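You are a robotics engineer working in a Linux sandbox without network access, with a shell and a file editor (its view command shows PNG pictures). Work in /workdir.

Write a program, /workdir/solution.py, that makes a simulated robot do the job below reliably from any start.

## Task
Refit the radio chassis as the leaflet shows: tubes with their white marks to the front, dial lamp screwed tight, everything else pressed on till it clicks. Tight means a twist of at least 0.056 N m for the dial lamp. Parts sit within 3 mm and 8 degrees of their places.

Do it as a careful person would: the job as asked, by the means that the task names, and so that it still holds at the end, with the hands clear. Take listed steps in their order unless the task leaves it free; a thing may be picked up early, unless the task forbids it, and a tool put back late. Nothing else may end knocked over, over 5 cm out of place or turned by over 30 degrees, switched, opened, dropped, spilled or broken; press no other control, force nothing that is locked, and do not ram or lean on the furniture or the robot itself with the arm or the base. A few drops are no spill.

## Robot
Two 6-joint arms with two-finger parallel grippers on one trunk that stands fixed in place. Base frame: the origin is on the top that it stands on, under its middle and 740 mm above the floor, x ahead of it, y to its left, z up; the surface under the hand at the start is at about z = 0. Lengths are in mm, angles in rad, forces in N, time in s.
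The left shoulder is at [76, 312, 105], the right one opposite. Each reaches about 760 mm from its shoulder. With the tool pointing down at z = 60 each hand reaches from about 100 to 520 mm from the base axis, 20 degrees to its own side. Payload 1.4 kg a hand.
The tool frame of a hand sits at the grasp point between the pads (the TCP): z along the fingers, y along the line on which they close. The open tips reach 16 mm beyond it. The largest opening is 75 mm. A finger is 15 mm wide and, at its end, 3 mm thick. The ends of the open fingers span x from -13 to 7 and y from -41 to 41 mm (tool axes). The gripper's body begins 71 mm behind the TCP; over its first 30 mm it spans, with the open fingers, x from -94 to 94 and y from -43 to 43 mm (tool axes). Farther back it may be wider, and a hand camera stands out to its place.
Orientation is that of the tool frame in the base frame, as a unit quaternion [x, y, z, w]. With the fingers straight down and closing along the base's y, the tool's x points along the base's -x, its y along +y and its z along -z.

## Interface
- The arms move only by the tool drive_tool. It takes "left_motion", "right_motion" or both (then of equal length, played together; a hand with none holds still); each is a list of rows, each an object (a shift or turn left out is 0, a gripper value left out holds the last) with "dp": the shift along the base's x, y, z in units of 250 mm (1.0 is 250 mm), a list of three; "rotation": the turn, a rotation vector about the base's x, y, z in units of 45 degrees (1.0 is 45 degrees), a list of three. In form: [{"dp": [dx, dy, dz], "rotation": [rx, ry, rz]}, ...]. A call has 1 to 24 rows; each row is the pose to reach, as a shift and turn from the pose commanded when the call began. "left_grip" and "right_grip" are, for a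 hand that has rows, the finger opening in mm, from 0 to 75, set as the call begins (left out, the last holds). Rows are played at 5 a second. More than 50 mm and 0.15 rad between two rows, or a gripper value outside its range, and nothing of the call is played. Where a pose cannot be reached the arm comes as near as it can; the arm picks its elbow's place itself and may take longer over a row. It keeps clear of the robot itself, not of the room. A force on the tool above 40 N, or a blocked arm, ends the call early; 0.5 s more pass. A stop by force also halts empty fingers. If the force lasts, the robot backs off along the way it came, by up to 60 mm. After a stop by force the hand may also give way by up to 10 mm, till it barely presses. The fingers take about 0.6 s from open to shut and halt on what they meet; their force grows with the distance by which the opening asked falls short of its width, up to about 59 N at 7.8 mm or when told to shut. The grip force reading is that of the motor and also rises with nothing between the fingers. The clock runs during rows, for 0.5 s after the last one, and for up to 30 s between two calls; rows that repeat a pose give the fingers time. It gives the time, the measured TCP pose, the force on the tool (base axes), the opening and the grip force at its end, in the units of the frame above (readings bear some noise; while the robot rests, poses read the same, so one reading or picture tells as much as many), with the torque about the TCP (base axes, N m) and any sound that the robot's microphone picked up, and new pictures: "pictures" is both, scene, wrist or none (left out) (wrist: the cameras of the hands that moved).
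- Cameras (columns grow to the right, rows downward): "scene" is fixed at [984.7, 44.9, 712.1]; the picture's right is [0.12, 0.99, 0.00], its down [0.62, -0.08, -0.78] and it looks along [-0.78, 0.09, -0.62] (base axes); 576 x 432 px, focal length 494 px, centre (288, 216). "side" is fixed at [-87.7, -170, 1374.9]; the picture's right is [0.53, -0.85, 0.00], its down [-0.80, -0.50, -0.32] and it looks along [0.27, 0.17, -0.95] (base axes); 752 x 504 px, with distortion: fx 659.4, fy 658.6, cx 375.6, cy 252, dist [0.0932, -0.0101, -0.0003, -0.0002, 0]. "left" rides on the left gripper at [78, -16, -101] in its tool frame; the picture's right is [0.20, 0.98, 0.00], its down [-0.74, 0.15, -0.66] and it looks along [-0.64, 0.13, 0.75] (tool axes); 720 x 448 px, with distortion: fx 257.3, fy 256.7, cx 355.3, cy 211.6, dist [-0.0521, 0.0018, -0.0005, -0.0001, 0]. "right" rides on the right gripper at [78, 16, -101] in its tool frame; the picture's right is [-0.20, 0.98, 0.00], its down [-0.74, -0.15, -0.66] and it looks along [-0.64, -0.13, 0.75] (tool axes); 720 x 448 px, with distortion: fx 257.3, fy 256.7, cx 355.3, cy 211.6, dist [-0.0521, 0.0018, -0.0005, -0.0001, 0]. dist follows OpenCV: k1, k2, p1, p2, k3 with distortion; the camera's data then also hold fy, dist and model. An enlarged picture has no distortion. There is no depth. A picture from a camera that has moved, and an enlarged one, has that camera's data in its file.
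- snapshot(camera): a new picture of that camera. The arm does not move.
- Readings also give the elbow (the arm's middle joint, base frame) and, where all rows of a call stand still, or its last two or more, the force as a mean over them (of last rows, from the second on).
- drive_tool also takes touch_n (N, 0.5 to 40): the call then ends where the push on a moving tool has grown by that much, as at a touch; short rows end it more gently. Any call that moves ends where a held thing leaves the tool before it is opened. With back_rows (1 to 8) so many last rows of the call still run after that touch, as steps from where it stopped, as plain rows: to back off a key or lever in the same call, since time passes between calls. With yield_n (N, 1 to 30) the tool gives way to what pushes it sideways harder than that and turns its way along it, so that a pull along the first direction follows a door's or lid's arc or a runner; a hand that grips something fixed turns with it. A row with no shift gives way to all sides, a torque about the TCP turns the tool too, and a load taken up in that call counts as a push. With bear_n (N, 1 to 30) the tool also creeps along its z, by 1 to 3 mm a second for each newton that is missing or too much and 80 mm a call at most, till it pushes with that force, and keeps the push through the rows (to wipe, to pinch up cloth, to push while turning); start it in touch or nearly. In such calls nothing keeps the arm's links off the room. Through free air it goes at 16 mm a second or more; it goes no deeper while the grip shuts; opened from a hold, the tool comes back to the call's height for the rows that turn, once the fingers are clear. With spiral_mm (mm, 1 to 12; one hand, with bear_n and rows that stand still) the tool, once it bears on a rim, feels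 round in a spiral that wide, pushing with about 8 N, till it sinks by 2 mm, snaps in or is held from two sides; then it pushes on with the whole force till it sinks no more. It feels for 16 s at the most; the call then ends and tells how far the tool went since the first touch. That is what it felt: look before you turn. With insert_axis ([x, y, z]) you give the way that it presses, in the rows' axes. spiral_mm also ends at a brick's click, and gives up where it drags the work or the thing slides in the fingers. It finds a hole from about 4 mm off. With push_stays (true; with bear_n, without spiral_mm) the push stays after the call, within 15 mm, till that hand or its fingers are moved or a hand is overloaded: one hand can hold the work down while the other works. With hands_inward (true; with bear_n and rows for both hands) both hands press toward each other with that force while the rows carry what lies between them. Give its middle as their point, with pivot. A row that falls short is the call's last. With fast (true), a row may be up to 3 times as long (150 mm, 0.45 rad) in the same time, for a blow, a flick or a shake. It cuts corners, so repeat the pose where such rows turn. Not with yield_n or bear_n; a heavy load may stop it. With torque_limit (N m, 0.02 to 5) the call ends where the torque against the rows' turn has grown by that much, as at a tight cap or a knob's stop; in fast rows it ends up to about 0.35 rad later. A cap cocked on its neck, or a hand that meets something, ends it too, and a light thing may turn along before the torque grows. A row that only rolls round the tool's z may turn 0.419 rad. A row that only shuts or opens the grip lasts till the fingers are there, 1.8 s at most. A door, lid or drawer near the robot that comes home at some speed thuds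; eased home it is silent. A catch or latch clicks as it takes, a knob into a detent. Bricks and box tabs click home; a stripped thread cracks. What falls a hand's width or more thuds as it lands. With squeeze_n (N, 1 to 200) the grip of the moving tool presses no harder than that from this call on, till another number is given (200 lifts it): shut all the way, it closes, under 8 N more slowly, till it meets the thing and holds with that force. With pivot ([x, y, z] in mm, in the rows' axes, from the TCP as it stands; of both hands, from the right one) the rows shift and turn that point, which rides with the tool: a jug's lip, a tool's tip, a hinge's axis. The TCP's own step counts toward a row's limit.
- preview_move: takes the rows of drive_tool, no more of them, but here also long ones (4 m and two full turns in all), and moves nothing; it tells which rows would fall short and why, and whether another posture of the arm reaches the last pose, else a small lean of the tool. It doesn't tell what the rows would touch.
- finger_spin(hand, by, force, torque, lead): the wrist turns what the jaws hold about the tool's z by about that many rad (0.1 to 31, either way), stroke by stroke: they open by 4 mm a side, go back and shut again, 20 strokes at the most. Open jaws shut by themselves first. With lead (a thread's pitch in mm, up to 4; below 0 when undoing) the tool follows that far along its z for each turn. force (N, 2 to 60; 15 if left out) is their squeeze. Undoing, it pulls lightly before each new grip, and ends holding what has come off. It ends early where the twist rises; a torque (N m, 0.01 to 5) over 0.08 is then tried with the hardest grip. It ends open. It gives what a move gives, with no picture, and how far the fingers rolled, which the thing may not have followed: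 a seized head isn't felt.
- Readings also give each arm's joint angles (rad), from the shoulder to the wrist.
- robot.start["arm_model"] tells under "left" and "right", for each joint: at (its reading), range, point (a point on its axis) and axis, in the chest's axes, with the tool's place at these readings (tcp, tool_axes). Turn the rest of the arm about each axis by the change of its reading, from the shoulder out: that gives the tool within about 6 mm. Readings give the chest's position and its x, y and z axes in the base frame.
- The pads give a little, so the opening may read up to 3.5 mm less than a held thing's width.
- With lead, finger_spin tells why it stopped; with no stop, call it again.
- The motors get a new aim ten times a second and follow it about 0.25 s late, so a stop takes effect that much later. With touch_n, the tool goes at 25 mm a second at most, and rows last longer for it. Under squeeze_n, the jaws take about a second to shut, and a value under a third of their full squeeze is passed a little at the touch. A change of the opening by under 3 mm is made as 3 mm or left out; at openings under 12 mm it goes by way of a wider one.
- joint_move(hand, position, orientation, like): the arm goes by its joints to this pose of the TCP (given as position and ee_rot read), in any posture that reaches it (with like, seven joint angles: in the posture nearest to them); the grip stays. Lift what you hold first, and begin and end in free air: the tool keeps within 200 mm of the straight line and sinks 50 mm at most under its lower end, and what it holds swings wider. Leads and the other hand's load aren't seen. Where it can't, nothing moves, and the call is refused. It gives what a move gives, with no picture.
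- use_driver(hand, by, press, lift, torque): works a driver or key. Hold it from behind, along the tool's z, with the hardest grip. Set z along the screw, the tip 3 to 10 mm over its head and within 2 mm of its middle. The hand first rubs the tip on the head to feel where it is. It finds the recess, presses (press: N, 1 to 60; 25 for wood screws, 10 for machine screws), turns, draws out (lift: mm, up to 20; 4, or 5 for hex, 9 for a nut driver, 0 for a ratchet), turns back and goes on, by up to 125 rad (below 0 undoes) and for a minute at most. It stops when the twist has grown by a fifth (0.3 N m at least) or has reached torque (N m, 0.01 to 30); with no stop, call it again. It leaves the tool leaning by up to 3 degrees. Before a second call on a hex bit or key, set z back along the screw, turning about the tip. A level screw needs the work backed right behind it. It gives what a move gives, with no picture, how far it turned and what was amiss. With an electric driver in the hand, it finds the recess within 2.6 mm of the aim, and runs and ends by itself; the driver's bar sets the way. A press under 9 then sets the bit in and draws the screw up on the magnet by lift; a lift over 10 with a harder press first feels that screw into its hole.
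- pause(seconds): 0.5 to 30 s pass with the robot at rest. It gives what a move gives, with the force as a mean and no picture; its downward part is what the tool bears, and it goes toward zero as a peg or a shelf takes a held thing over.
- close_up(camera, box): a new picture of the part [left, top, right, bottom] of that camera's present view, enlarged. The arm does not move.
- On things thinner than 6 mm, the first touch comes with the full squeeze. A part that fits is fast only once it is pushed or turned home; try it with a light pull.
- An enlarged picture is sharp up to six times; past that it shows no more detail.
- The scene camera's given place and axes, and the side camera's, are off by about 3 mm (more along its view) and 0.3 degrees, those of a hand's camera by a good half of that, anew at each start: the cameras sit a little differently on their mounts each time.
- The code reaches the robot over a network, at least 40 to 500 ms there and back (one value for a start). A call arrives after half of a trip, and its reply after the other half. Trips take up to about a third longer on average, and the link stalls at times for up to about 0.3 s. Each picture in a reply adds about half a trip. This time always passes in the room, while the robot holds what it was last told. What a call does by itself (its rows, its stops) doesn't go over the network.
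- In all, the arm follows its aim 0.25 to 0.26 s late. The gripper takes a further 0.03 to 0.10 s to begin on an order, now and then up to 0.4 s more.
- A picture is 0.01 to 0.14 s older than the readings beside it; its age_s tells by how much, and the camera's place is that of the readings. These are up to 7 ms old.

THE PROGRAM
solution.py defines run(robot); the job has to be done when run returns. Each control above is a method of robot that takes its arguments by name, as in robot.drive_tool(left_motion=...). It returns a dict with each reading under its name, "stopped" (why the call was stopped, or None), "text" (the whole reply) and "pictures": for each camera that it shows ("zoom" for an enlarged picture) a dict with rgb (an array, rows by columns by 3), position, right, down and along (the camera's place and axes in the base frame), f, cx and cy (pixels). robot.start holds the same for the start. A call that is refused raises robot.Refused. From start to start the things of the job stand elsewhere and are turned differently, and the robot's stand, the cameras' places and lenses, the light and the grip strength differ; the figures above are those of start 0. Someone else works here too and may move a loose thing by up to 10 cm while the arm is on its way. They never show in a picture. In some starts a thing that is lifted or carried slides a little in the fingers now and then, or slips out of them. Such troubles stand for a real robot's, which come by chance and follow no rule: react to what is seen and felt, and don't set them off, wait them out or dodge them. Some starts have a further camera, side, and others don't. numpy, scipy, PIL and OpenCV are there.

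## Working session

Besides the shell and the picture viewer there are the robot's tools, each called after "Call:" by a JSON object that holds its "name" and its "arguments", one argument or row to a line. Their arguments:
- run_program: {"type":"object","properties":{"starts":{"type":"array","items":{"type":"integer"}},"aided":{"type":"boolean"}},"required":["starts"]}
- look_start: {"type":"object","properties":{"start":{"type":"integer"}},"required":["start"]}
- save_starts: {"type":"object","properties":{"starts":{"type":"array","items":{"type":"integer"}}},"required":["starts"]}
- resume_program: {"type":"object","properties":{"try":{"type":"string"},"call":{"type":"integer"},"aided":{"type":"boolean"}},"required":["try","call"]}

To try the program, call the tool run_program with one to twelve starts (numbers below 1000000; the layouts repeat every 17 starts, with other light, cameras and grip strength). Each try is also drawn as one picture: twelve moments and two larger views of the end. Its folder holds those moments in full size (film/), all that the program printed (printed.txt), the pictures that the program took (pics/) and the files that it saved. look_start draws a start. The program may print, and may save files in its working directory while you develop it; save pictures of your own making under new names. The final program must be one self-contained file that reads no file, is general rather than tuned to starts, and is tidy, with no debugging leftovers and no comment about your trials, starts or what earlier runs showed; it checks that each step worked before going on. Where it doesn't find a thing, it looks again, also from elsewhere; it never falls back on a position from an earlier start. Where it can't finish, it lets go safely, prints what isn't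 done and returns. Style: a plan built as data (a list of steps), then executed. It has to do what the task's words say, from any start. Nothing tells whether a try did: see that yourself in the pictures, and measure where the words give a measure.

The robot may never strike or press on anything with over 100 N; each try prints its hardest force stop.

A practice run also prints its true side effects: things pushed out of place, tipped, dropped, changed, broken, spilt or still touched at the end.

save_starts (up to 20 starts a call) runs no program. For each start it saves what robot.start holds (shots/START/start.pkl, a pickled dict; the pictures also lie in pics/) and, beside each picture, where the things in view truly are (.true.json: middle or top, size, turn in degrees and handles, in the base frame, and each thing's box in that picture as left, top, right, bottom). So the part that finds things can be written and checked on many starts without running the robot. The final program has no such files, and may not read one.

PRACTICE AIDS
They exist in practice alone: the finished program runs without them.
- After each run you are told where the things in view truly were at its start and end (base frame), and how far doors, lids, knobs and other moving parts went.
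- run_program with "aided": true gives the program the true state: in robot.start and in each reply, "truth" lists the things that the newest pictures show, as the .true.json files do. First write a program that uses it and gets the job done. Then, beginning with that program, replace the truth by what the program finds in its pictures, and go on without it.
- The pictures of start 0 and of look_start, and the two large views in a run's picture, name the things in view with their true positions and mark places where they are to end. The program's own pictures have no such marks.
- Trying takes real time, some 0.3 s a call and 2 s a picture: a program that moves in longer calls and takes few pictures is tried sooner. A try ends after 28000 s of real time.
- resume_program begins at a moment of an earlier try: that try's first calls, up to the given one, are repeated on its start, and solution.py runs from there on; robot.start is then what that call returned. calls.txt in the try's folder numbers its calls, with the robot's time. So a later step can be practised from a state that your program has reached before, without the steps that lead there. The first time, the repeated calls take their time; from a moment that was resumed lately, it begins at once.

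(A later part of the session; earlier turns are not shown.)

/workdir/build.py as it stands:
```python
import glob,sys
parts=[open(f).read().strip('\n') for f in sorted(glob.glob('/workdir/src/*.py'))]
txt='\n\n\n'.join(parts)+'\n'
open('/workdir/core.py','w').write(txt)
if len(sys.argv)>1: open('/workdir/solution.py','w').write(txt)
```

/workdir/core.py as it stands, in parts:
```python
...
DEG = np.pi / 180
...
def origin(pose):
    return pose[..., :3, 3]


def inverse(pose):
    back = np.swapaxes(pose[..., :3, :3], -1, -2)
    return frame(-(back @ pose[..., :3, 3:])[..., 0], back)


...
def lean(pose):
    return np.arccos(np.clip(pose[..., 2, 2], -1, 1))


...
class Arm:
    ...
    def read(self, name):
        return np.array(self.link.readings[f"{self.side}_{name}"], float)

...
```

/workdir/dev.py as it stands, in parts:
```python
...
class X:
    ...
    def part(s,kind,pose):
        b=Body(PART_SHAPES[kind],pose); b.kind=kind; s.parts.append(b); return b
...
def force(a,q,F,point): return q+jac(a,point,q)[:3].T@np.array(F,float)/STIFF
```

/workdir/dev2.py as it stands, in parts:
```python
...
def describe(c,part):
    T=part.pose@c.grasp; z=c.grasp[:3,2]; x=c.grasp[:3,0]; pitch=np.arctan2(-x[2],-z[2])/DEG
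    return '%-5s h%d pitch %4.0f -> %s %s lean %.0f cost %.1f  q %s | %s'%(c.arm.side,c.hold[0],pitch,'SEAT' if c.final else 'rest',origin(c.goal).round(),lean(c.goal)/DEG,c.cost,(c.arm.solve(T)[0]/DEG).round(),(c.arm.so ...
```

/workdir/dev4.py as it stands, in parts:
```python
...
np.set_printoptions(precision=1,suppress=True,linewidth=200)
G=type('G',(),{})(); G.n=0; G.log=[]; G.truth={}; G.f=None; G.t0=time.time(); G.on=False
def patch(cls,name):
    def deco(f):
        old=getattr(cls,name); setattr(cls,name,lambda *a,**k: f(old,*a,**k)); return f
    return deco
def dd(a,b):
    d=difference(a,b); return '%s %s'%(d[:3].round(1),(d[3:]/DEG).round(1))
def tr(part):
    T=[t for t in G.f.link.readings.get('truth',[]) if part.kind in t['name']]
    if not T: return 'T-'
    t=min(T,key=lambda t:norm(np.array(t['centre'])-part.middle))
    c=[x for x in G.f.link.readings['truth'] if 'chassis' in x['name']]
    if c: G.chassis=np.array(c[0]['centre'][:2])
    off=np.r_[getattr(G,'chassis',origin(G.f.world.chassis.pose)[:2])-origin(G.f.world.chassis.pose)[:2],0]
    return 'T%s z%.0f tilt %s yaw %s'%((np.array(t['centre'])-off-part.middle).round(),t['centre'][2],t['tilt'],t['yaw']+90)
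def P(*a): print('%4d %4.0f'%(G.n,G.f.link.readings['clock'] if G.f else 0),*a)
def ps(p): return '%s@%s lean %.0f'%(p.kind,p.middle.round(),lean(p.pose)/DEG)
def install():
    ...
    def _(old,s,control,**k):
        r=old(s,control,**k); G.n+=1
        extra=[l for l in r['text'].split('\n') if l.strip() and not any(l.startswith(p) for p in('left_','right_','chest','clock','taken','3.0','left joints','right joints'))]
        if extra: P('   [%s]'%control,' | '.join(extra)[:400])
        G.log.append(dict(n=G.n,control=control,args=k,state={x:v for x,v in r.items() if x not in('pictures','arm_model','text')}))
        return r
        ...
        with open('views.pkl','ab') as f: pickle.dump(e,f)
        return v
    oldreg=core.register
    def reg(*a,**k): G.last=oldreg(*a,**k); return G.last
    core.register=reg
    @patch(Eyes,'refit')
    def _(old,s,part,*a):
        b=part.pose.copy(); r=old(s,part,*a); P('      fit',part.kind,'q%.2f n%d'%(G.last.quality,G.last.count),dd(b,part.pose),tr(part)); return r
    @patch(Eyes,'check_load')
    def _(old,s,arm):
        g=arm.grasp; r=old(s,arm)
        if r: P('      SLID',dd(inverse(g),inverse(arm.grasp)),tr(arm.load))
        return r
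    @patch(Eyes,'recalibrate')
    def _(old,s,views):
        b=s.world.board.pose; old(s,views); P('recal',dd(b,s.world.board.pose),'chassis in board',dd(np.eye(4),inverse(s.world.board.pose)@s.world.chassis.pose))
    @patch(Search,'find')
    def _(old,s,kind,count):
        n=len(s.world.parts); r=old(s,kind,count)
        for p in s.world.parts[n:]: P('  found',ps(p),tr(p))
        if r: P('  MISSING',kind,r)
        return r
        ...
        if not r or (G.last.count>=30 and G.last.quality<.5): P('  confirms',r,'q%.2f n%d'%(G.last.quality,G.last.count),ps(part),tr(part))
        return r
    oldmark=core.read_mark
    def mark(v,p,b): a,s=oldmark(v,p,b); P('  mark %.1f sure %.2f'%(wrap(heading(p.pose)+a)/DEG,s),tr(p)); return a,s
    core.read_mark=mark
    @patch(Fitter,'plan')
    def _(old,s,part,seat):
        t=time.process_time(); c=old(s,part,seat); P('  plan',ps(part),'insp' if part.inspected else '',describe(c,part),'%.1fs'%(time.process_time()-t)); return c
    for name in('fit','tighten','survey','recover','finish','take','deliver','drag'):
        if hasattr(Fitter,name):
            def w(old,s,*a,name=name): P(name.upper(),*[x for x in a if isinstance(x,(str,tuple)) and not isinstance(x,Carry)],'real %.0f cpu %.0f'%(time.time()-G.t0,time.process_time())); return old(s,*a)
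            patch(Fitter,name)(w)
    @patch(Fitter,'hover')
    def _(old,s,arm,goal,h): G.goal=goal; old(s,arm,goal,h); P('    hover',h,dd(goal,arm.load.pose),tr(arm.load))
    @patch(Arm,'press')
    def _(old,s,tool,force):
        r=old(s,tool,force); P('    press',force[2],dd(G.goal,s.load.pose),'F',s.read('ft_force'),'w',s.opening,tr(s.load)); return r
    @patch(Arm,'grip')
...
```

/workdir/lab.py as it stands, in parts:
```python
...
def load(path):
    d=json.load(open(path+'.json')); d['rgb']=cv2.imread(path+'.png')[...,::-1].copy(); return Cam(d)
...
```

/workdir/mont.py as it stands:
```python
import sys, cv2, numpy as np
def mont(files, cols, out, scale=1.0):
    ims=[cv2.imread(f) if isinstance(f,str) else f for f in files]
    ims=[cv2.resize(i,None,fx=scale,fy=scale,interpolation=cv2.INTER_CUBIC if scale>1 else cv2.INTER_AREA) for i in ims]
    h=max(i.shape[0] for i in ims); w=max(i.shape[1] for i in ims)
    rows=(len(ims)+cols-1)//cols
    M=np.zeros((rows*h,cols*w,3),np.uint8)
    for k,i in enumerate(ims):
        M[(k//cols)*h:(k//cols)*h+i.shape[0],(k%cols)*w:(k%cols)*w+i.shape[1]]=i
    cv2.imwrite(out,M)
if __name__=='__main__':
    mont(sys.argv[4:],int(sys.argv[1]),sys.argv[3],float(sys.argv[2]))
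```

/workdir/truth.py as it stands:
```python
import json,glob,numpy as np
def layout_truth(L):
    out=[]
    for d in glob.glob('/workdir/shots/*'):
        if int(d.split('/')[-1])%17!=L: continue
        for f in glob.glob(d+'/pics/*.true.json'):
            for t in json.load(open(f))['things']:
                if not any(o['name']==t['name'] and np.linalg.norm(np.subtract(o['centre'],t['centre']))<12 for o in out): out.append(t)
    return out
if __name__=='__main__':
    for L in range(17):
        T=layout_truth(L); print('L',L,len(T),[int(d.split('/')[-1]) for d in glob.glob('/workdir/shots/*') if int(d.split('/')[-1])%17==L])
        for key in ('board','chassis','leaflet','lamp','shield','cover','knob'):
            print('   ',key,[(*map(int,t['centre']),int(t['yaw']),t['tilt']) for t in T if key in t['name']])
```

```bash
cd /workdir && cat src/30_vision.py src/62_search.py src/63_locate.py
```

```text
# ---------------------------------------------------------------- pictures

Fit = namedtuple("Fit", "move information quality count")
SIGHT_STEPS = np.geomspace(1.2, 260, 36)[:, None]


def camera_pose(picture):
    u, _, v = np.linalg.svd(stack(picture["right"], picture["down"], picture["along"]))
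    return frame(picture["position"], u @ v)


def sample(image, uv):
    return cv2.remap(image, uv[..., 0].astype(np.float32), uv[..., 1].astype(np.float32), cv2.INTER_LINEAR)


class View:
    """A picture, the pose of its camera, and the part of it that the robot hides."""

    def __init__(self, picture, pose):
        self.pose, self.rgb = pose, picture["rgb"]
        self.focal = np.array([picture["f"], picture.get("fy", picture["f"])], float)
        self.centre = np.array([picture["cx"], picture["cy"]]) - 0.5
        self.lens = np.array(picture.get("dist", np.zeros(5)), float)
        self.blind = np.zeros(self.rgb.shape[:2], np.uint8)
        self.cast = np.zeros(3)  # what the camera adds to every tone
        self.posture = None  # the arm that took it, its joint angles and their strain

    def moved(self, pose):
        view = copy(self)
        view.pose = pose
        return view

    @lru_cache(3)
    def gradient(self):
        tone = cv2.GaussianBlur(np.sqrt(self.rgb.astype(np.float32) / 255 + 0.03), (0, 0), 0.8)
        return [cv2.Sobel(tone, cv2.CV_32F, *way) / 8 for way in ((1, 0), (0, 1))]

    def tones(self, points):
        """The redness, yellowness and lightness of the picture at these points."""
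        uv = self.project(points.reshape(-1, 3))
        rgb = [ndimage.map_coordinates(self.rgb[..., i], uv.T[::-1], float, 1) for i in range(3)]
        red, green, blue = np.log(np.array(rgb) + 8)
        return stack(red - green, 2 * green - red - blue, (red + green + blue) / 3).reshape(points.shape) - self.cast

    def pixels(self, local):
        x, y = np.moveaxis((local[..., :2] / np.maximum(local[..., 2:], 1e-3)).clip(-2.1, 2.1), -1, 0)
        k1, k2, p1, p2, k3 = self.lens
        r = x * x + y * y
        scale = 1 + r * (k1 + r * (k2 + r * k3))
        return np.stack([x * scale + 2 * p1 * x * y + p2 * (r + 2 * x * x),
                         y * scale + 2 * p2 * x * y + p1 * (r + 2 * y * y)], -1) * self.focal + self.centre

    def project(self, points):
        return self.pixels(apply(inverse(self.pose), points))

    def shows(self, points, uv=None):
        """Which points fall on the picture, clear of the robot."""
        uv = self.project(points) if uv is None else uv
        size = np.array(self.blind.shape[::-1])
        i = uv.astype(int).clip(0, size - 1)
        ahead = (points - origin(self.pose)) @ self.pose[:3, 2] > 15
        return ahead & ((uv > 3) & (uv < size - 4)).all(-1) & (self.blind[i[..., 1], i[..., 0]] == 0)

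    def sees(self, points, bodies):
        """Which points are shown and hidden by none of the bodies."""
        seen = self.shows(points)
        sight = origin(self.pose) - points[seen]
        steps = np.minimum(SIGHT_STEPS, norm(sight)[:, None, None])
        seen[seen] = distance_to(bodies, points[seen, None] + unit(sight)[:, None] * steps, 1).min(1) > -0.45
        return seen

    def hide(self, hulls, margin=5):
        """Leave the convex hulls of these point sets out of every measurement."""
        mask = np.zeros_like(self.blind)
        for points in hulls:
            local = apply(inverse(self.pose), points)
            local = local[local[:, 2] > 2]
            if len(local) > 2:
                hull = cv2.convexHull((local[:, :2] / local[:, 2:]).astype(np.float32))[:, 0]
                outline = np.linspace(hull, np.roll(hull, -1, 0), 12, axis=1).reshape(-1, 2)
                cv2.fillPoly(mask, [self.pixels(stack(*outline.T, 1)).astype(np.int32)], 1)
        self.blind = self.blind | cv2.dilate(mask, np.ones((2 * margin + 1,) * 2, np.uint8))
        return self

    def normals(self, points, tangents):
        uv = self.project(points)
        along = unit(self.project(points + 0.2 * tangents) - uv)
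        return uv, along[..., ::-1] * (-1, 1)

    @lru_cache(4)
    def edge_maps(self, blur):
        """For eight directions, how much more edge there is at each pixel than around it."""
        (gx, gy), maps = self.gradient(), []
        for a in np.arange(8) * np.pi / 8:
            c, s = np.float32(np.cos(a)), np.float32(np.sin(a))
            edge = np.maximum(norm(gx * c + gy * s) - norm(gy * c - gx * s), 0) ** 2
            edge = cv2.dilate(edge / (edge + 0.03 ** 2), np.ones((3, 3)))
            maps.append(cv2.GaussianBlur(edge, (0, 0), blur) - cv2.GaussianBlur(edge, (0, 0), 6 + 2 * blur))
        return np.array(maps, np.float16)

    def edge_peaks(self, uv, normal, reach):
        """Places and strengths of the edges met along each normal."""
        along = np.arange(-reach, reach + 0.25, 0.5)
        gx, gy = (sample(g, uv[:, None] + normal[:, None] * along[:, None]) for g in self.gradient())
        c, s = normal[:, 0, None, None], normal[:, 1, None, None]
        edge = np.maximum(norm(gx * c + gy * s) - norm(gy * c - gx * s), 0)
        before, here, after = edge[:, :-2], edge[:, 1:-1], edge[:, 2:]
        peak = (here >= before) & (here > after)
        place = along[1:-1] + peak * 0.25 * (before - after) / np.minimum(before + after - 2 * here, -1e-9)
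        return place, peak * here ** 2 / (here ** 2 + 0.025 ** 2)


def edge_scores(view, shape, poses, blur=1.2, thin=1):
    """For each pose, the sum of the edge evidence on the shape's outline and the number of points shown."""
    maps, totals, counts = view.edge_maps(blur), [], []
    size = np.array(view.blind.shape[::-1])
    for batch in np.array_split(poses, 1 + len(poses) * (len(shape.creases) + len(shape.walls)) // (thin * 100000)):
        points, tangents, facing = shape.edges(origin(inverse(batch) @ view.pose), thin)
        points = apply(batch, points)
        uv, normal = view.normals(points, rotate(batch, tangents))
        shown = facing & view.shows(points, uv)
        i = np.rint(uv).astype(int).clip(0, size - 1)
        way = np.rint(np.arctan2(normal[..., 1], normal[..., 0]) * 8 / np.pi).astype(int) % 8
        totals.append((maps[way, i[..., 1], i[..., 0]] * shown).sum(-1, dtype=float))
        counts.append(shown.sum(-1))
    return np.concatenate(totals), np.concatenate(counts)


def register(views, bodies, others, about, prior, widths=(4, 2.5, 1.5, 1, 0.8)):
    """The small joint motion of the bodies that lays their edges on those of the views.

    The prior is the information matrix of that motion about the given point.
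    """
    def edges(view, move):
        found = []
        for body in bodies:
            pose = move @ body.pose
            points, tangents, facing = body.shape.edges(origin(inverse(pose) @ view.pose))
            found.append((apply(pose, points), rotate(pose, tangents), facing))
        return [np.concatenate(column) for column in zip(*found)]

    move, total, visible = np.eye(4), np.zeros(6), []
    for view in views:
        points, _, facing = edges(view, move)
        facing[facing] = view.sees(points[facing], [*bodies, *others])
        visible.append(facing)
    for width in widths:
        rows = []
        for view, seen in zip(views, visible):
            points, tangents, facing = edges(view, move)
            keep = seen & facing & view.shows(points)
            if keep.any():
                points = points[keep]
                uv, normal = view.normals(points, tangents[keep])
                slope = stack(*[((view.project(points + 0.01 * e) - uv) * normal).sum(1) * 100 for e in np.eye(3)])
                rows.append((np.c_[slope, np.cross(points - about, slope)],
                             *view.edge_peaks(uv, normal, 3 * width + 1)))
        if not rows:
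            return Fit(np.eye(4), np.zeros((6, 6)), 0.0, 0)
        jacobian, place, strength = (np.vstack(column) for column in zip(*rows))
        step = np.zeros(6)
        for _ in range(6):
            belief = strength * np.exp(-0.5 * ((place - (jacobian @ step)[:, None]) / width) ** 2)
            support = belief.sum(1)
            aim = (belief * place).sum(1) / (support + 1e-9)
            weight = support / (support + 0.15)
            weighted = jacobian.T * weight / (2 * width) ** 2
            information = weighted @ jacobian
            step = np.linalg.solve(information + prior, weighted @ aim - prior @ total)
        move, total = motion(step, about) @ move, total + step
    return Fit(move, information, weight.mean(), len(weight))


def certainty(*deviations, axes=None):
    """The information matrix for these standard deviations, along the axes of a pose if one is given."""
    information = np.diag(1 / np.square(np.array(deviations, float)))
    if axes is None:
        return information
    turned = np.kron(np.eye(2), axes[:3, :3])
    return turned @ information @ turned.T
# ---------------------------------------------------------------- finding parts in pictures

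CELL = 5.0
TABLE_X, TABLE_Y = np.arange(10, 720, CELL), np.arange(-640, 740, CELL)
AROUND = spread(0, 2 * np.pi, 3 * DEG)


def colour_shares(tones, colour):
    """How likely the tones are of this colour, and how likely of the table, the felt or the wood."""
    def likelihood(name):
        mean, deviation = COLOURS[name]
        return np.exp(-0.5 * norm((tones - mean) / deviation) ** 2) / np.prod(deviation)

    own, plain = likelihood(colour), sum(likelihood(name) for name in ("table", "felt", "wood"))
    return own / (own + plain + 10), plain / (own + plain + 10)


def on_ring(part, radius, height, angles):
    points = stack(radius * np.cos(angles), radius * np.sin(angles), height)
    return apply(part.pose, points.reshape(-1, 3)).reshape(points.shape)


def colour_contrast(views, part, bodies):
    """How much more of the part's colour lies inside its outline than just outside."""
    inside, outside = [np.zeros(10)], [np.zeros(10)]
    skin = apply(part.pose, part.shape.skin(4))
    for view in views:
        corners = skin[cv2.convexHull(np.float32(view.project(skin)), returnPoints=False)[:, 0]]
        spokes = np.linspace(corners, np.roll(corners, 1, 0), 3, endpoint=False).reshape(-1, 3) - part.middle
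        for found, spoke in ((inside, 0.3 * spokes), (inside, 0.8 * spokes), (outside, spokes + 3.5 * unit(spokes))):
            points = part.middle + spoke
            found.append(colour_shares(view.tones(points[view.sees(points, bodies)]), part.spec.colour)[0])
    return np.concatenate(inside).mean() - np.concatenate(outside).mean()


def shade_contrast(views, part, bodies):
    """How much darker the part is where it should be, if its ends are the right way round."""
    found = [np.zeros(30)]
    for view in views:
        for pair in part.spec.shades:
            points = np.array([on_ring(part, *ring, AROUND) for ring in pair])
            sight = unit(origin(view.pose) - points[1])
            facing = (sight * unit(points[1] - on_ring(part, 0, pair[1][1], AROUND))).sum(1) > 0.5
            seen = facing & view.sees(points[0], [part, *bodies]) & view.sees(points[1], bodies)
            found.append(np.diff(view.tones(points)[:, seen, 2], axis=0)[0])
    return np.concatenate(found).mean()


def read_mark(views, part, bodies):
    """By what angle a tube's white mark is off its -x side, and how sure that is."""
    angles, flank = np.arange(-180, 180) * DEG, 11
    radius, height = np.array(part.spec.mark).T[..., None]
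    total, weight = np.zeros(len(angles)), np.zeros(len(angles))
    for view in views:
        fit = register([view], [part], bodies, part.middle, certainty(1, 1, 0.3, 0.003, 0.003, 0.001), (1.5, 1, 0.8))
        points = on_ring(Body(part.shape, fit.move @ part.pose), radius, height, angles + np.pi)
        eye = origin(inverse(part.pose) @ view.pose)
        frontal = np.maximum(np.cos(angles + np.pi - np.arctan2(eye[1], eye[0])) - 0.55, 0) / 0.45
        sharp = view.focal[0] / norm(eye) * min(1, 2 * norm(eye[:2]) / norm(eye))
        light = ndimage.uniform_filter1d(view.tones(points)[..., 2], 7, mode="wrap")
        ridge = light - (np.roll(light, flank, 1) + np.roll(light, -flank, 1)) / 2
        seen = view.sees(points.reshape(-1, 3), bodies).reshape(light.shape) * frontal * sharp ** 2
        total, weight = total + (seen * ridge).mean(0), weight + seen.mean(0)
    score = total / (weight + 0.1)
    near = (score.argmax() + np.arange(-6, 7)) % len(angles)
    peak = np.maximum(score[near] - 0.6 * score.max(), 1e-9)
    return wrap(angles[near[6]] + peak @ np.arange(-6, 7) * DEG / peak.sum()), total[near[6]] * (score.max() > 0.3)


class Search:
    """Looks for loose parts all over the table: colours suggest places, outlines decide."""

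    def __init__(self, world, views):
        views = [copy(view).hide([apply(world.board.pose, BOARD_LABEL)], 2) for view in views]
        self.world, self.views = world, views
        x, y = grid(TABLE_X, TABLE_Y)
        self.floor = stack(x, y, world.floor(x, y))
        self.cells = self.floor + (0, 0, 14)
        self.weights, self.tones = np.zeros((len(views), len(x))), np.zeros((len(views), len(x), 3))
        usual = np.where(self.floor[:, 2:] < 1, COLOURS["table"][0], COLOURS["felt"][0])
        for view, weight, tones in zip(views, self.weights, self.tones):
            away = norm(self.cells - origin(view.pose))
            seen = (away < 560) & (self.floor[:, 2] < PLATE + 2)
            seen[seen] = view.sees(self.cells[seen], world.bodies() + world.robot)
            plain = seen & (self.floor[:, 2] < FELT + 1)
            if plain.sum() > 300:
                cast = view.cast + np.median(view.tones(self.cells[plain]) - usual[plain], 0)
                view.cast = cast.clip((-0.1, -0.1, -0.5), (0.1, 0.1, 0.5))
            weight[seen], tones[seen] = (300 / np.maximum(away[seen], 180)) ** 3, view.tones(self.cells[seen])

    def votes(self, colour, radius):
        """How well each cell suits the middle of a patch of this colour with plain surroundings."""
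        def blurred(values, width):
            return ndimage.gaussian_filter(values.reshape(len(TABLE_X), -1), width / CELL).ravel()

        free = distance_to(self.world.bodies() + self.world.robot, self.cells, 6) > 5
        weights = free * (self.floor[:, 2] < FELT + 1) * self.weights / (self.weights.sum(0) + 0.1)
        own, plain = ((share * weights).sum(0) for share in colour_shares(self.tones, colour))
        surround = blurred(plain, 2.5 * radius) / (blurred(weights.sum(0), 2.5 * radius) + 0.02)
        return blurred(own, 0.5 * radius) * np.clip(3 * surround - 0.9, 0, 1)

    def best_views(self, point):
        weights = self.weights[:, norm(self.cells[:, :2] - point[:2]) < 25].mean(1)
        return [self.views[i] for i in np.argsort(-weights)[:4] if weights[i] > 0.2 * weights.max()]

    def judge(self, kind, pose):
        """Fit a part to the pictures from this pose on, and score the result."""
        part, others = Part(kind, pose), self.world.bodies() + self.world.robot
        part.views = self.best_views(part.middle)
        fit = register(part.views, [part], others, part.middle, self.world.freedom(part, 4), (4, 2.5, 1.5, 1))
        part.pose, support = fit.move @ pose, fit.quality * fit.count / (fit.count + 6)
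        if support < 0.4:
            return 0, part
        colour, shade = colour_contrast(part.views, part, others), shade_contrast(part.views, part, others)
        return support + 0.4 * colour + 0.5 * np.clip(shade, -0.2, 0.2) + 0.08 * min(part.pose[2, 2], 0), part

    def in_racks(self, kind, count):
        holes = [self.world.board.pose @ shift(*at, 12) for at in RACK_HOLES.get(kind, [])]
        found = [self.judge(kind, hole) for hole in holes if distance_to(self.world.parts, origin(hole) + (0, 0, 25)) > 5]
        return [(score, part) for score, part in found if score > np.mean(part.spec.showing)]

    def around(self, kind, cells):
        """The best fit of the part with its middle over one of these cells."""
        shape, views = PART_SHAPES[kind], self.best_views(self.cells[cells].mean(0))
        tilts = (0, 90, 180) if np.ptp(self.floor[cells, 2]) < 2 else (0, 28, 90, 180)
        turns = np.vstack([turn("z", spread(0, 2 * np.pi, 14 / (1 + shape.high[2] * np.sin(tilt)))) @ turn("y", tilt)
                           for tilt in np.array(tilts) * DEG]) @ shift(z=-shape.high[2] / 2)
        turns = shift(z=-apply(turns, shape.skin(4))[..., 2].min(1)) @ turns
        poses = (shift(*self.floor[cells].T)[:, None] @ turns).reshape(-1, 4, 4)
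        totals, counts = sum((np.array(edge_scores(view, shape, poses, 2, 2)) for view in views), np.zeros((2, 1)))
        scores, found = totals / (counts + 10 * len(views) + 1) + np.zeros(len(poses)), []
        for _ in range(4):
            best = poses[scores.argmax()]
            found.append(self.judge(kind, best))
            scores[poses[:, :3, 2] @ best[:3, 2] > np.cos(25 * DEG)] = -np.inf
        return max(found, key=lambda candidate: candidate[0])

    def on_table(self, kind, count):
        radius, _, length = PART_SHAPES[kind].high
        votes, found = self.votes(KINDS[kind].colour, radius), []
        for _ in range(count + 3):
            if votes.max() < 0.2:
                break
            away = norm(self.cells[:, :2] - self.cells[votes.argmax(), :2])
            score, part = self.around(kind, np.flatnonzero((away < length / 2 + 6) & (votes > 0.4 * votes.max())))
            votes[away < radius + 5] = 0
            if score > part.spec.showing[0]:
                votes[distance_to([part], self.cells, 11) < 10] = 0
                found.append((score, part))
        return found

    def find(self, kind, count):
        """Add up to so many parts of this kind to the world; tell how many are still missing."""
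        for candidates in (self.in_racks, self.on_table):
            for _, part in sorted(candidates(kind, count) if count else [], key=lambda found: -found[0]):
                if count and distance_to(self.world.parts, part.middle) > 5:
                    self.world.parts.append(part)
                    count -= 1
        return count

    def again(self, part):
        """Find a known part anew close to where it was; tell whether it is there."""
        self.world.parts.remove(part)
        cells = np.flatnonzero(norm(self.cells[:, :2] - part.middle[:2]) < 13)
        (kept, same), (score, other) = self.judge(part.kind, part.pose), self.around(part.kind, cells)
        self.world.parts.append(part)
        if kept + 0.05 > score:
            score, part.pose = kept, same.pose
        else:
            part.pose, part.keyed = other.pose, False
        return score > part.spec.showing[1]

    def confirms(self, part):
        """False if the views show a part's place well and the part is not in it."""
        views = [view for view in self.views if norm(origin(view.pose) - part.middle) < 380]
        fit = register(views, [part], self.world.bodies(part) + self.world.robot, part.middle,
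                       self.world.freedom(part, 3), (3, 2, 1.5, 1))
        return fit.quality > 0.35 or fit.count < 30

    def worth_a_look(self, kinds, near, tried):
        """A point where a missing part's colour shows, or else one that the views have not shown well."""
        lack = (self.floor[:, 2] < PLATE + 2) / (1 + (2 * self.weights.sum(0)) ** 2)
        lack = ndimage.gaussian_filter(lack.reshape(len(TABLE_X), -1), 45 / CELL, mode="constant").ravel()
        appeal = 0.6 * lack / (1 + norm(self.cells[:, :2] - near[:2]) / 200)
        appeal += np.max([self.votes(KINDS[kind].colour, PART_SHAPES[kind].high[0]) for kind in kinds], 0)
        for point in tried:
            appeal *= 1 - 0.75 * np.exp(-(norm(self.cells - point) / 70) ** 2)
        return self.cells[appeal.argmax()]
# ---------------------------------------------------------------- finding the board, the chassis and the leaflet


def flattened(pose):
    return shift(*origin(pose)[:2]) @ turn("z", heading(pose))


def locate(views, shapes, guess, ranges, step):
    """The pose on the table, within these ranges of x, y and turn, at which the shapes' edges show best."""
    for blur, thin in ((3, 5), (1.5, 2)):
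        x, y, yaw = grid(*[spread(-half, half, s) for half, s in zip(ranges, (step, step, step / 260))])
        poses = guess @ shift(x, y) @ turn("z", yaw)
        guess = poses[sum(edge_scores(view, shape, poses, blur, thin)[0] for view in views for shape in shapes).argmax()]
        ranges, step = (1.5 * step, 1.5 * step, 1.5 * step / 260), step / 3
    return guess


def settle(views, body, others, slack=5):
    """Fit a thing that stands on the table to the pictures."""
    fit = register(views, [body], others, origin(body.pose), certainty(slack, slack, 1, 0.002, 0.002, slack / 200))
    body.pose = flattened(fit.move @ body.pose)
    return fit


def locate_radio(view, world):
    """Find the board and the chassis in a fixed camera's picture; tell how well they fit."""
    board, chassis = world.board, world.chassis
    board.pose = locate([view], [board.shape, chassis.shape], shift(350, 0), (170, 350, 0.3), 10)
    settle([view], board, [])
    chassis.pose = locate([view], [chassis.shape], board.pose, (100, 110, 0.25), 7)
    fit = register([view], [chassis], [], origin(view.pose), certainty(5, 5, 5, 0.006, 0.006, 0.006))
    view.pose = inverse(fit.move) @ view.pose
    return min(settle([view], chassis, []).quality, settle([view], board, [chassis]).quality)
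```

```bash
cd /workdir && cat src/75_scout.py; cat dev3.py; cat ed.py
```

```text
# ---------------------------------------------------------------- moving about and finding things

CEILING = Body(Shape().block((0, -900, 0), (900, 900, 125)), np.eye(4))  # no loose part stands higher
BEHIND_BOARD = Shape().block((145, -900, 0), (600, 900, 270), slope=LEAFLET_SLOPE)  # where the leaflet may be
SURVEY = {"left": [(0, 100, 49), (0, -20, 49), (20, 330, 30), (-20, 300, 30), (-190, 150, 0), (170, 200, 0)],
          "right": [(0, -100, 49), (0, -150, 30), (0, -320, 9), (-170, -300, 0), (170, -330, 0), (-190, -80, 0),
                    (170, -60, 0)]}  # points of the board's frame


class Arms(list):
    """Both arms: one works while the other is parked."""

    def __init__(self, link, world):
        super().__init__(Arm(link, side) for side in SIDES)
        self.world = world

    def swing(self, arm, q, opening, unseen):
        bodies = [*self.world.bodies(arm.load), *unseen]
        self.world.failed_tools.append((arm, arm.model.tool(q)))
        arm.follow(plan_path(arm, bodies, q, opening or arm.opening), FAST, grip=opening)
        self.world.failed_tools.pop()

    def park(self, unseen=(), but=None):
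        for arm in self:
            if arm is not but and not arm.parked:
                self.swing(arm, arm.rest, None, unseen)

    def travel(self, arm, q, opening=None, unseen=()):
        self.park(unseen, arm)
        self.swing(arm, q, opening, unseen)


class Scout:
    """Finds the things on the table and keeps track of the loose parts."""

    def __init__(self, arms, eyes, world):
        self.arms, self.eyes, self.world = arms, eyes, world
        self.tried = []  # where it has looked in vain for what is missing

    def view_of(self, target, distance, way=(0, 0, -1), earlier=(), unseen=(), arms=None):
        """A list with a new view of the target; it is empty if no arm can get one."""
        options = [(*plan_viewpoint(arm, self.world, unseen, target, distance, way, earlier), arm)
                   for arm in arms or self.arms]
        _, q, arm = min(options, key=lambda option: option[0])
        if q is None:
            return []
        self.arms.travel(arm, q, 75, unseen)
        return [self.eyes.look(arm)]

    def find_radio(self):
        """Locate the board and the chassis from afar; return the view that shows them best."""
        def located(camera):
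            view = self.eyes.picture(camera)
            return locate_radio(view, self.world), view, self.world.board.pose, self.world.chassis.pose

        self.arms.park([CEILING])
        found = [located(camera) for camera in self.eyes.link.robot.start["pictures"] if camera not in SIDES]
        for arm in self.arms:
            if max(quality for quality, *_ in found) < POOR_FIT:
                self.arms.travel(arm, arm.rest * (-0.3, 1, 1, 1, 1, 1), unseen=[CEILING])
                found.append(located(arm.side))
        _, view, self.world.board.pose, self.world.chassis.pose = max(found, key=lambda result: result[0])
        return view

    def survey(self):
        """Find the radio, the leaflet and the parts."""
        world, views = self.world, []
        overview = self.find_radio()
        unseen = [CEILING, Body(BEHIND_BOARD, world.board.pose)]
        for arm in self.arms:
            arm.model.forget()
            for count, target in enumerate(np.array(SURVEY[arm.side], float), 1):
                views += self.view_of(apply(world.board.pose, target), 290, earlier=views, unseen=unseen, arms=[arm])
                if count in (2, len(SURVEY[arm.side])):
                    self.eyes.recalibrate(views)
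            if len(arm.model.fixes) < 3:
                raise Setback("the radio was not found")
        world.leaflet.pose = locate([overview, *views], [world.leaflet.shape], world.board.pose @ shift(210),
                                    (110, 330, 0.4), 10)
        settle([overview, *views], world.leaflet, world.radio)
        self.seek(views, KINDS, origin(world.board.pose))

    def seek(self, views, kinds, near):
        """Look around, beginning near this point, until no part of these kinds is missing."""
        for _ in range(12):
            search = Search(self.world, views)
            kinds = [kind for kind in kinds if search.find(kind, self.world.missing(kind))]
            if not kinds:
                return self.tried.clear()
            self.tried.append(search.worth_a_look(kinds, near, self.tried))
            views = views + self.view_of(self.tried[-1], 260, earlier=views, unseen=[CEILING])

    def inspect(self, part):
        """Look at a loose part from close by, and at whether its neighbours are still where they were."""
        if lean(part.pose) > 60 * DEG:
            bearings = heading(part.pose @ turn("y", -90 * DEG)) + np.array([0, 180]) * DEG
        elif part.spec.mark:
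            bearings = heading(part.pose) + np.array([-20, 20]) * DEG
        else:
            bearings = np.array([-50, 50]) * DEG
        views = []
        for bearing in bearings + (0, 90, -90, 180)[part.inspections % 4] * DEG:
            way = np.cos(bearing), np.sin(bearing), -1 if part.spec.mark else -1.5
            views += self.view_of(part.middle, 210, way, views)
        part.inspections += 1
        search = Search(self.world, views)
        lost = [other for other in self.world.loose() if other is not part and not search.confirms(other)]
        if not search.again(part):
            lost.append(part)
        elif part.spec.mark and lean(part.pose) < 20 * DEG:
            angle, sureness = read_mark(views, part, self.world.bodies(part))
            if sureness > 0.12:
                part.pose, part.keyed = part.pose @ turn("z", angle), True
            part.inspected = part.keyed
        else:
            part.inspected = True
        if lost:
            self.world.parts[:] = [other for other in self.world.parts if other not in lost]
            self.seek(views, {other.kind for other in lost}, lost[-1].middle)
"online helpers"
from dev2 import *
import os
cv2.setNumThreads(1)
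class DevLink(Link):
    def __init__(s,robot): super().__init__(robot); s.n=0; s.log=[]; s.known=set()
    def call(s,control,**k):
        r=super().call(control,**k); s.n+=1
        extra=[l for l in r['text'].split('\n') if l.strip() and not any(l.startswith(p) for p in('left_','right_','chest','clock','taken','3.0','left joints','right joints'))]
        if extra: print('   [%d t%.0f %s]'%(s.n,s.readings['clock'],control),' | '.join(extra)[:500])
        s.log.append(dict(n=s.n,control=control,args=k,text=r['text'],state={x:v for x,v in r.items() if x not in('pictures','arm_model','text')}))
        return r
class DevEyes(Eyes):
    def __init__(s,*a): super().__init__(*a); s.entries=[]
    def look(s,arm):
        before=arm.tool; v=super().look(arm); d=difference(before,arm.tool); w=s.world
        print(s.link.n,'t%.0f look'%s.link.readings['clock'],arm.side,'q%.2f n%d'%(v.fit.quality,v.fit.count),d[:3].round(1),(d[3:]/DEG).round(1))
        pic=s.link.readings['pictures'][arm.side]
        s.entries.append(dict(n=s.link.n,side=arm.side,pic={**pic,'rgb':cv2.imencode('.png',pic['rgb'])[1]},pose=v.pose,tool=arm.tool,opening=arm.opening,parts=[(p.kind,p.pose.copy()) for p in w.parts],load=w.parts.index(arm.load) if arm.load else None,q=arm.q,aim=arm.aim,chassis=w.chassis.pose,board=w.board.pose,leaflet=w.leaflet.pose,truth=s.link.readings.get('truth'),quality=v.fit.quality))
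        with open('views.pkl','ab') as f: pickle.dump(s.entries.pop(),f)
        return v
def entries(run):
    out=[]
    with open(run+'/views.pkl','rb') as f:
        while True:
            try: out.append(pickle.load(f))
            except EOFError: return out
def review(e):
    v=View({**e['pic'],'rgb':cv2.imdecode(e['pic']['rgb'],1)},e['pose']); v.hide([apply(e['tool'],h) for h in hand_hulls(e['opening'])],3); return v
def reworld(e):
    w=mkworld(e['board'],e['chassis'],e['leaflet']); w.parts=[Part(k,p) for k,p in e['parts']]; return w
def survey_world(S):
    E=entries('runs/012_start%d'%S); w=reworld(E[-1]); lf=[t for e in E for t in e['truth'] if 'leaflet' in t['name']]
    if lf: w.leaflet.pose=flat_pose(lf[0],-96)
    w.parts=[]; return [review(e) for e in E],w
def start_no(): return int(os.getcwd().split('start')[-1])
def draw(view,bodies,others=(),k=1,col=(0,255,0),im=None):
    if im is None: im=cv2.resize(view.rgb[...,::-1],None,fx=k,fy=k,interpolation=cv2.INTER_CUBIC)
    for b in bodies:
        P,T,f=b.shape.edges(origin(inverse(b.pose)@view.pose)); P=apply(b.pose,P[f]); P=P[view.sees(P,[*bodies,*others])]
        for u in view.project(P): cv2.circle(im,tuple(((u+.5)*k*16-8).astype(int)),14,col,-1,cv2.LINE_AA,4)
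    return im
def crop(im,view,pt,half,k=1):
    u=(view.project(np.array(pt,float))+.5)*k
    return cv2.warpAffine(im,np.array([[1,0,half-u[0]],[0,1,half-u[1]]],float),(2*half,2*half))
from mont import mont
def aided_job(robot):
    link=DevLink(robot); w=truth_world(layout_truth(start_no()%17)); job=Job(link,w); job.eyes=DevEyes(link,w); return job
SURVEY={'left':[(0,100,49),(0,-20,49),(20,330,30),(-20,300,30),(-190,150,0),(170,200,0)],'right':[(0,-100,49),(0,-150,30),(0,-320,9),(-170,-300,0),(170,-330,0),(-190,-80,0),(170,-60,0)]}
def survey(job,sides=('left','right')):
    eyes=[]
    for arm in job.arms:
        if arm.side not in sides: continue
        for t in SURVEY[arm.side]:
            t=apply(job.world.board.pose,np.array(t,float)); v=job.view_of(arm,t,290,eyes)
            if v is None: print('no viewpoint',arm.side,t)
            else: eyes.append(origin(v.pose))
    job.unseen=[]
import sys,traceback
def truth_of(job,part):
    T=[t for t in job.link.readings.get('truth',[]) if part.kind in t['name']]
    return min(T,key=lambda t:norm(np.array(t['centre'])-part.middle)) if T else None
def report(job,arm,part,goal,tag):
    d=difference(goal,part.pose); t=truth_of(job,part)
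    print('  %d %-8s'%(job.link.n,tag),d[:3].round(1),(d[3:]/DEG).round(1),'F',arm.read('ft_force'),'w',arm.opening,'| truth-est',t and ((np.array(t['centre'])-part.middle).round(1),t['centre'][2],t['tilt'],t['yaw']))
def _refit(s,part,views,prior,about=None):
    b=part.pose.copy(); f=Eyes.refit(s,part,views,prior,about); d=difference(b,part.pose)
    print('      fit',part.kind,'q%.2f n%d'%(f.quality,f.count),d[:3].round(1),(d[3:]/DEG).round(1)); return f
DevEyes.refit=_refit
def logged(f):
    def run(robot):
        out=sys.stdout; sys.stdout=open('log.txt','w',buffering=1); job=aided_job(robot); t0=time.process_time()
        try: f(job)
        except Exception: traceback.print_exc(file=sys.stdout); print(traceback.format_exc()[-120:],file=out)
        finally: pickle.dump(job.link.log,open('log.pkl','wb')); print('cpu',time.process_time()-t0); sys.stdout=out
    return run
def choose(job,kind,at):
    seat=job.world.chassis.pose@shift(*at,KINDS[kind].seat)
    opts=[(plan_carry(job.arms,job.world,p,seat),p) for p in job.world.parts if p.kind==kind and not p.fitted]
    c,p=min(opts,key=lambda o:o[0].cost if o[0] else 1e9); print('PLAN',kind,at,describe(c,p)); return c,p
def zoom(job,arm,name):
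    cv2.imwrite(name+'.png',job.link.call('close_up',camera=arm.side,box=[235,60,475,260])['pictures']['zoom']['rgb'][...,::-1])
def zoom_view(job,arm,view,point,half,name):
    u=view.project(np.array(point,float)); h=half*view.focal[0]/norm(point-origin(view.pose))
    box=[int(max(0,u[0]-h*1.3)),int(max(0,u[1]-h)),int(min(720,u[0]+h*1.3)),int(min(448,u[1]+h))]
    base=camera_pose(job.link.readings['pictures'][arm.side]); pics=job.link.readings['pictures']
    z=job.link.call('close_up',camera=arm.side,box=box)['pictures']['zoom']; job.link.readings['pictures']=pics
    with open('zooms.pkl','ab') as f: pickle.dump(dict(name=name,pic=z,pose=view.pose@inverse(base)@camera_pose(z),truth=job.link.readings.get('truth')),f)
def zooms(run):
    out=[]
    with open(run+'/zooms.pkl','rb') as f:
        while True:
            try: out.append(pickle.load(f))
            except EOFError: return out
def edit(name,*pairs):
    p='/workdir/src/'+name; s=open(p).read()
    for a,b in zip(pairs[::2],pairs[1::2]):
        assert s.count(a)==1,(name,a,s.count(a))
        s=s.replace(a,b)
    open(p,'w').write(s)
def redo(name,start,end,new):
    "replace from the text start up to (not including) the text end"
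    p='/workdir/src/'+name; s=open(p).read(); assert s.count(start)==1,(start,s.count(start))
    i=s.index(start); j=s.index(end,i+1) if end else len(s)
    open(p,'w').write(s[:i]+new+s[j:])
```

```bash
cd /workdir && grep -n "def describe" -A12 dev2.py && python3 - <<'E'
s=open('dev4.py').read()
a=s.index("    @patch(Eyes,'check_load')"); b=s.index("    @patch(Eyes,'recalibrate')")
s=s[:a]+'''    @patch(Eyes,'better_grasp')
    def _(old,s,arm,rival=None):
        g=arm.grasp; r=old(s,arm,rival)
        if r is not None: P('      SLID' if rival is not None else '      slid?',dd(inverse(g),inverse(r)),tr(arm.load))
        return r
'''+s[b:]
s=s.replace('''    def _(old,s,part,seat):
        t=time.process_time(); c=old(s,part,seat); P('  plan',ps(part),'insp' if part.inspected else '',describe(c,part),''','''    def _(old,s,part,seat,due=True):
        t=time.process_time(); c=old(s,part,seat,due); P('  plan',ps(part),'insp' if part.inspected else '',describe(c,part) if c.goal is not None else 'RESCUE %s cost %.1f'%(c.arm.side,c.cost),''')
s=s.replace("'take','deliver','drag'):","'take','deliver','secure','doubt'):")
s=s.replace('''    def _(old,s,arm,goal,h): G.goal=goal; old(s,arm,goal,h); P('    hover',h,dd(goal,arm.load.pose),tr(arm.load))''',
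'''    def _(old,s,arm,goal,h,tol): G.goal=goal; old(s,arm,goal,h,tol); P('    hover',h,dd(goal,arm.load.pose),'miss %.1f'%G.miss,tr(arm.load))
    @patch(Arm,'align')
    def _(old,s,*a): G.miss=old(s,*a); return G.miss
    oldre=core.replan_carry
    def re(world,carry):
        c=oldre(world,carry)
        if carry.goal is None or np.abs(c.goal-carry.goal).max()>1e-6: P('    replanned',origin(c.goal).round(),'lean %.0f'%(lean(c.goal)/DEG),c.final)
        return c
    core.replan_carry=re''')
s=s.replace("P('    press',force[2],","P('    press',force,")
s=s.replace("'left joints','right joints'))]","'left joints','right joints','stops so far'))]")
s=s.replace("        r=old(s,control,**k); G.n+=1\n","        if s.readings['clock']>G.limit: raise RuntimeError('dev time limit')\n        r=old(s,control,**k); G.n+=1\n")
s=s.replace("G.on=False","G.on=False; G.limit=2300")
open('dev4.py','w').write(s)
E
python3 build.py; ls runs | tail -15; grep -h "stops so far" runs/*/log.txt | head -3; grep -h finger_spin runs/*start5/log.txt | tail -8
```

```text
28:def describe(c,part):
29-    T=part.pose@c.grasp; z=c.grasp[:3,2]; x=c.grasp[:3,0]; pitch=np.arctan2(-x[2],-z[2])/DEG
30-    return '%-5s h%d pitch %4.0f -> %s %s lean %.0f cost %.1f  q %s | %s'%(c.arm.side,c.hold[0],pitch,'SEAT' if c.final else 'rest',origin(c.goal).round(),lean(c.goal)/DEG,c.cost,(c.arm.solve(T)[0]/DEG).round(),(c.arm.solve(c.goal@c.grasp)[0]/DEG).round())
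014_start2
015_start0
015_start17
015_start2
015_start34
016_start14
016_start2
016_start5
016_start7
017_start0
017_start13
017_start24
017_start3
017_start7
017_start9
   [144 t186 drive_tool] stops so far: 1, the hardest at 40 N | stopped in row 2 (left hand): the force on the tool passed its limit at 40 N (the readings are from after the stop); the commanded pose is now the measured one
 296  629    [drive_tool] stops so far: 1 | stopped in row 5 (right hand): the arm was blocked; the commanded pose is now the measured one
 297  631    [drive_tool] stops so far: 1
```

```bash
cd /workdir && grep -h "finger_spin" runs/01[67]_*/log.txt | cut -c1-260 | head -24; python3 - <<'E'
import pickle
L=pickle.load(open('runs/016_start5/log.pkl','rb'))
for e in L:
    if e['control']=='finger_spin': print({k:v for k,v in e['state'].items() if k not in('truth',) and not k.startswith(('chest','right_'))})
E
```

```text
  70  158    [finger_spin] fingers rolled: 3.491 | strokes: 3
  77  185    [finger_spin] fingers rolled: 3.491 | strokes: 3
  84  212    [finger_spin] fingers rolled: 3.491 | strokes: 3
  94  248    [finger_spin] fingers rolled: 3.491 | strokes: 5
 103  277    [finger_spin] fingers rolled: 3.491 | strokes: 3
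 113  312    [finger_spin] fingers rolled: 1.955 | strokes: 4 | stopped: the twist at the wrist rose to the torque asked for
 123  338    [finger_spin] fingers rolled: 0.087 | strokes: 2 | stopped: the twist at the wrist rose to the torque asked for
  66  162    [finger_spin] fingers rolled: 3.491 | strokes: 5
  71  196    [finger_spin] fingers rolled: 3.491 | strokes: 5
  80  239    [finger_spin] fingers rolled: 3.491 | strokes: 6
  85  265    [finger_spin] fingers rolled: 3.491 | strokes: 3
  95  312    [finger_spin] fingers rolled: 3.491 | strokes: 6
 100  336    [finger_spin] fingers rolled: 1.71 | strokes: 3 | stopped: the twist at the wrist rose to the torque asked for
 105  354    [finger_spin] fingers rolled: 0.0 | strokes: 2 | stopped: the twist at the wrist rose to the torque asked for
  71  200    [finger_spin] fingers rolled: 3.491 | strokes: 4
  78  244    [finger_spin] fingers rolled: 3.491 | strokes: 5
  85  304    [finger_spin] fingers rolled: 3.491 | strokes: 3
  94  336    [finger_spin] fingers rolled: 3.491 | strokes: 2
 104  369    [finger_spin] fingers rolled: 3.491 | strokes: 2
 114  405    [finger_spin] fingers rolled: 1.257 | strokes: 3 | stopped: the twist at the wrist rose to the torque asked for
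 122  445    [finger_spin] fingers rolled: 1.606 | strokes: 3 | stopped: the twist at the wrist rose to the torque asked for
 130  472    [finger_spin] fingers rolled: 0.105 | strokes: 2 | stopped: the twist at the wrist rose to the torque asked for
 140  495    [finger_spin] fingers rolled: 0.087 | strokes: 2 | stopped: the twist at the wrist rose to the torque asked for
```

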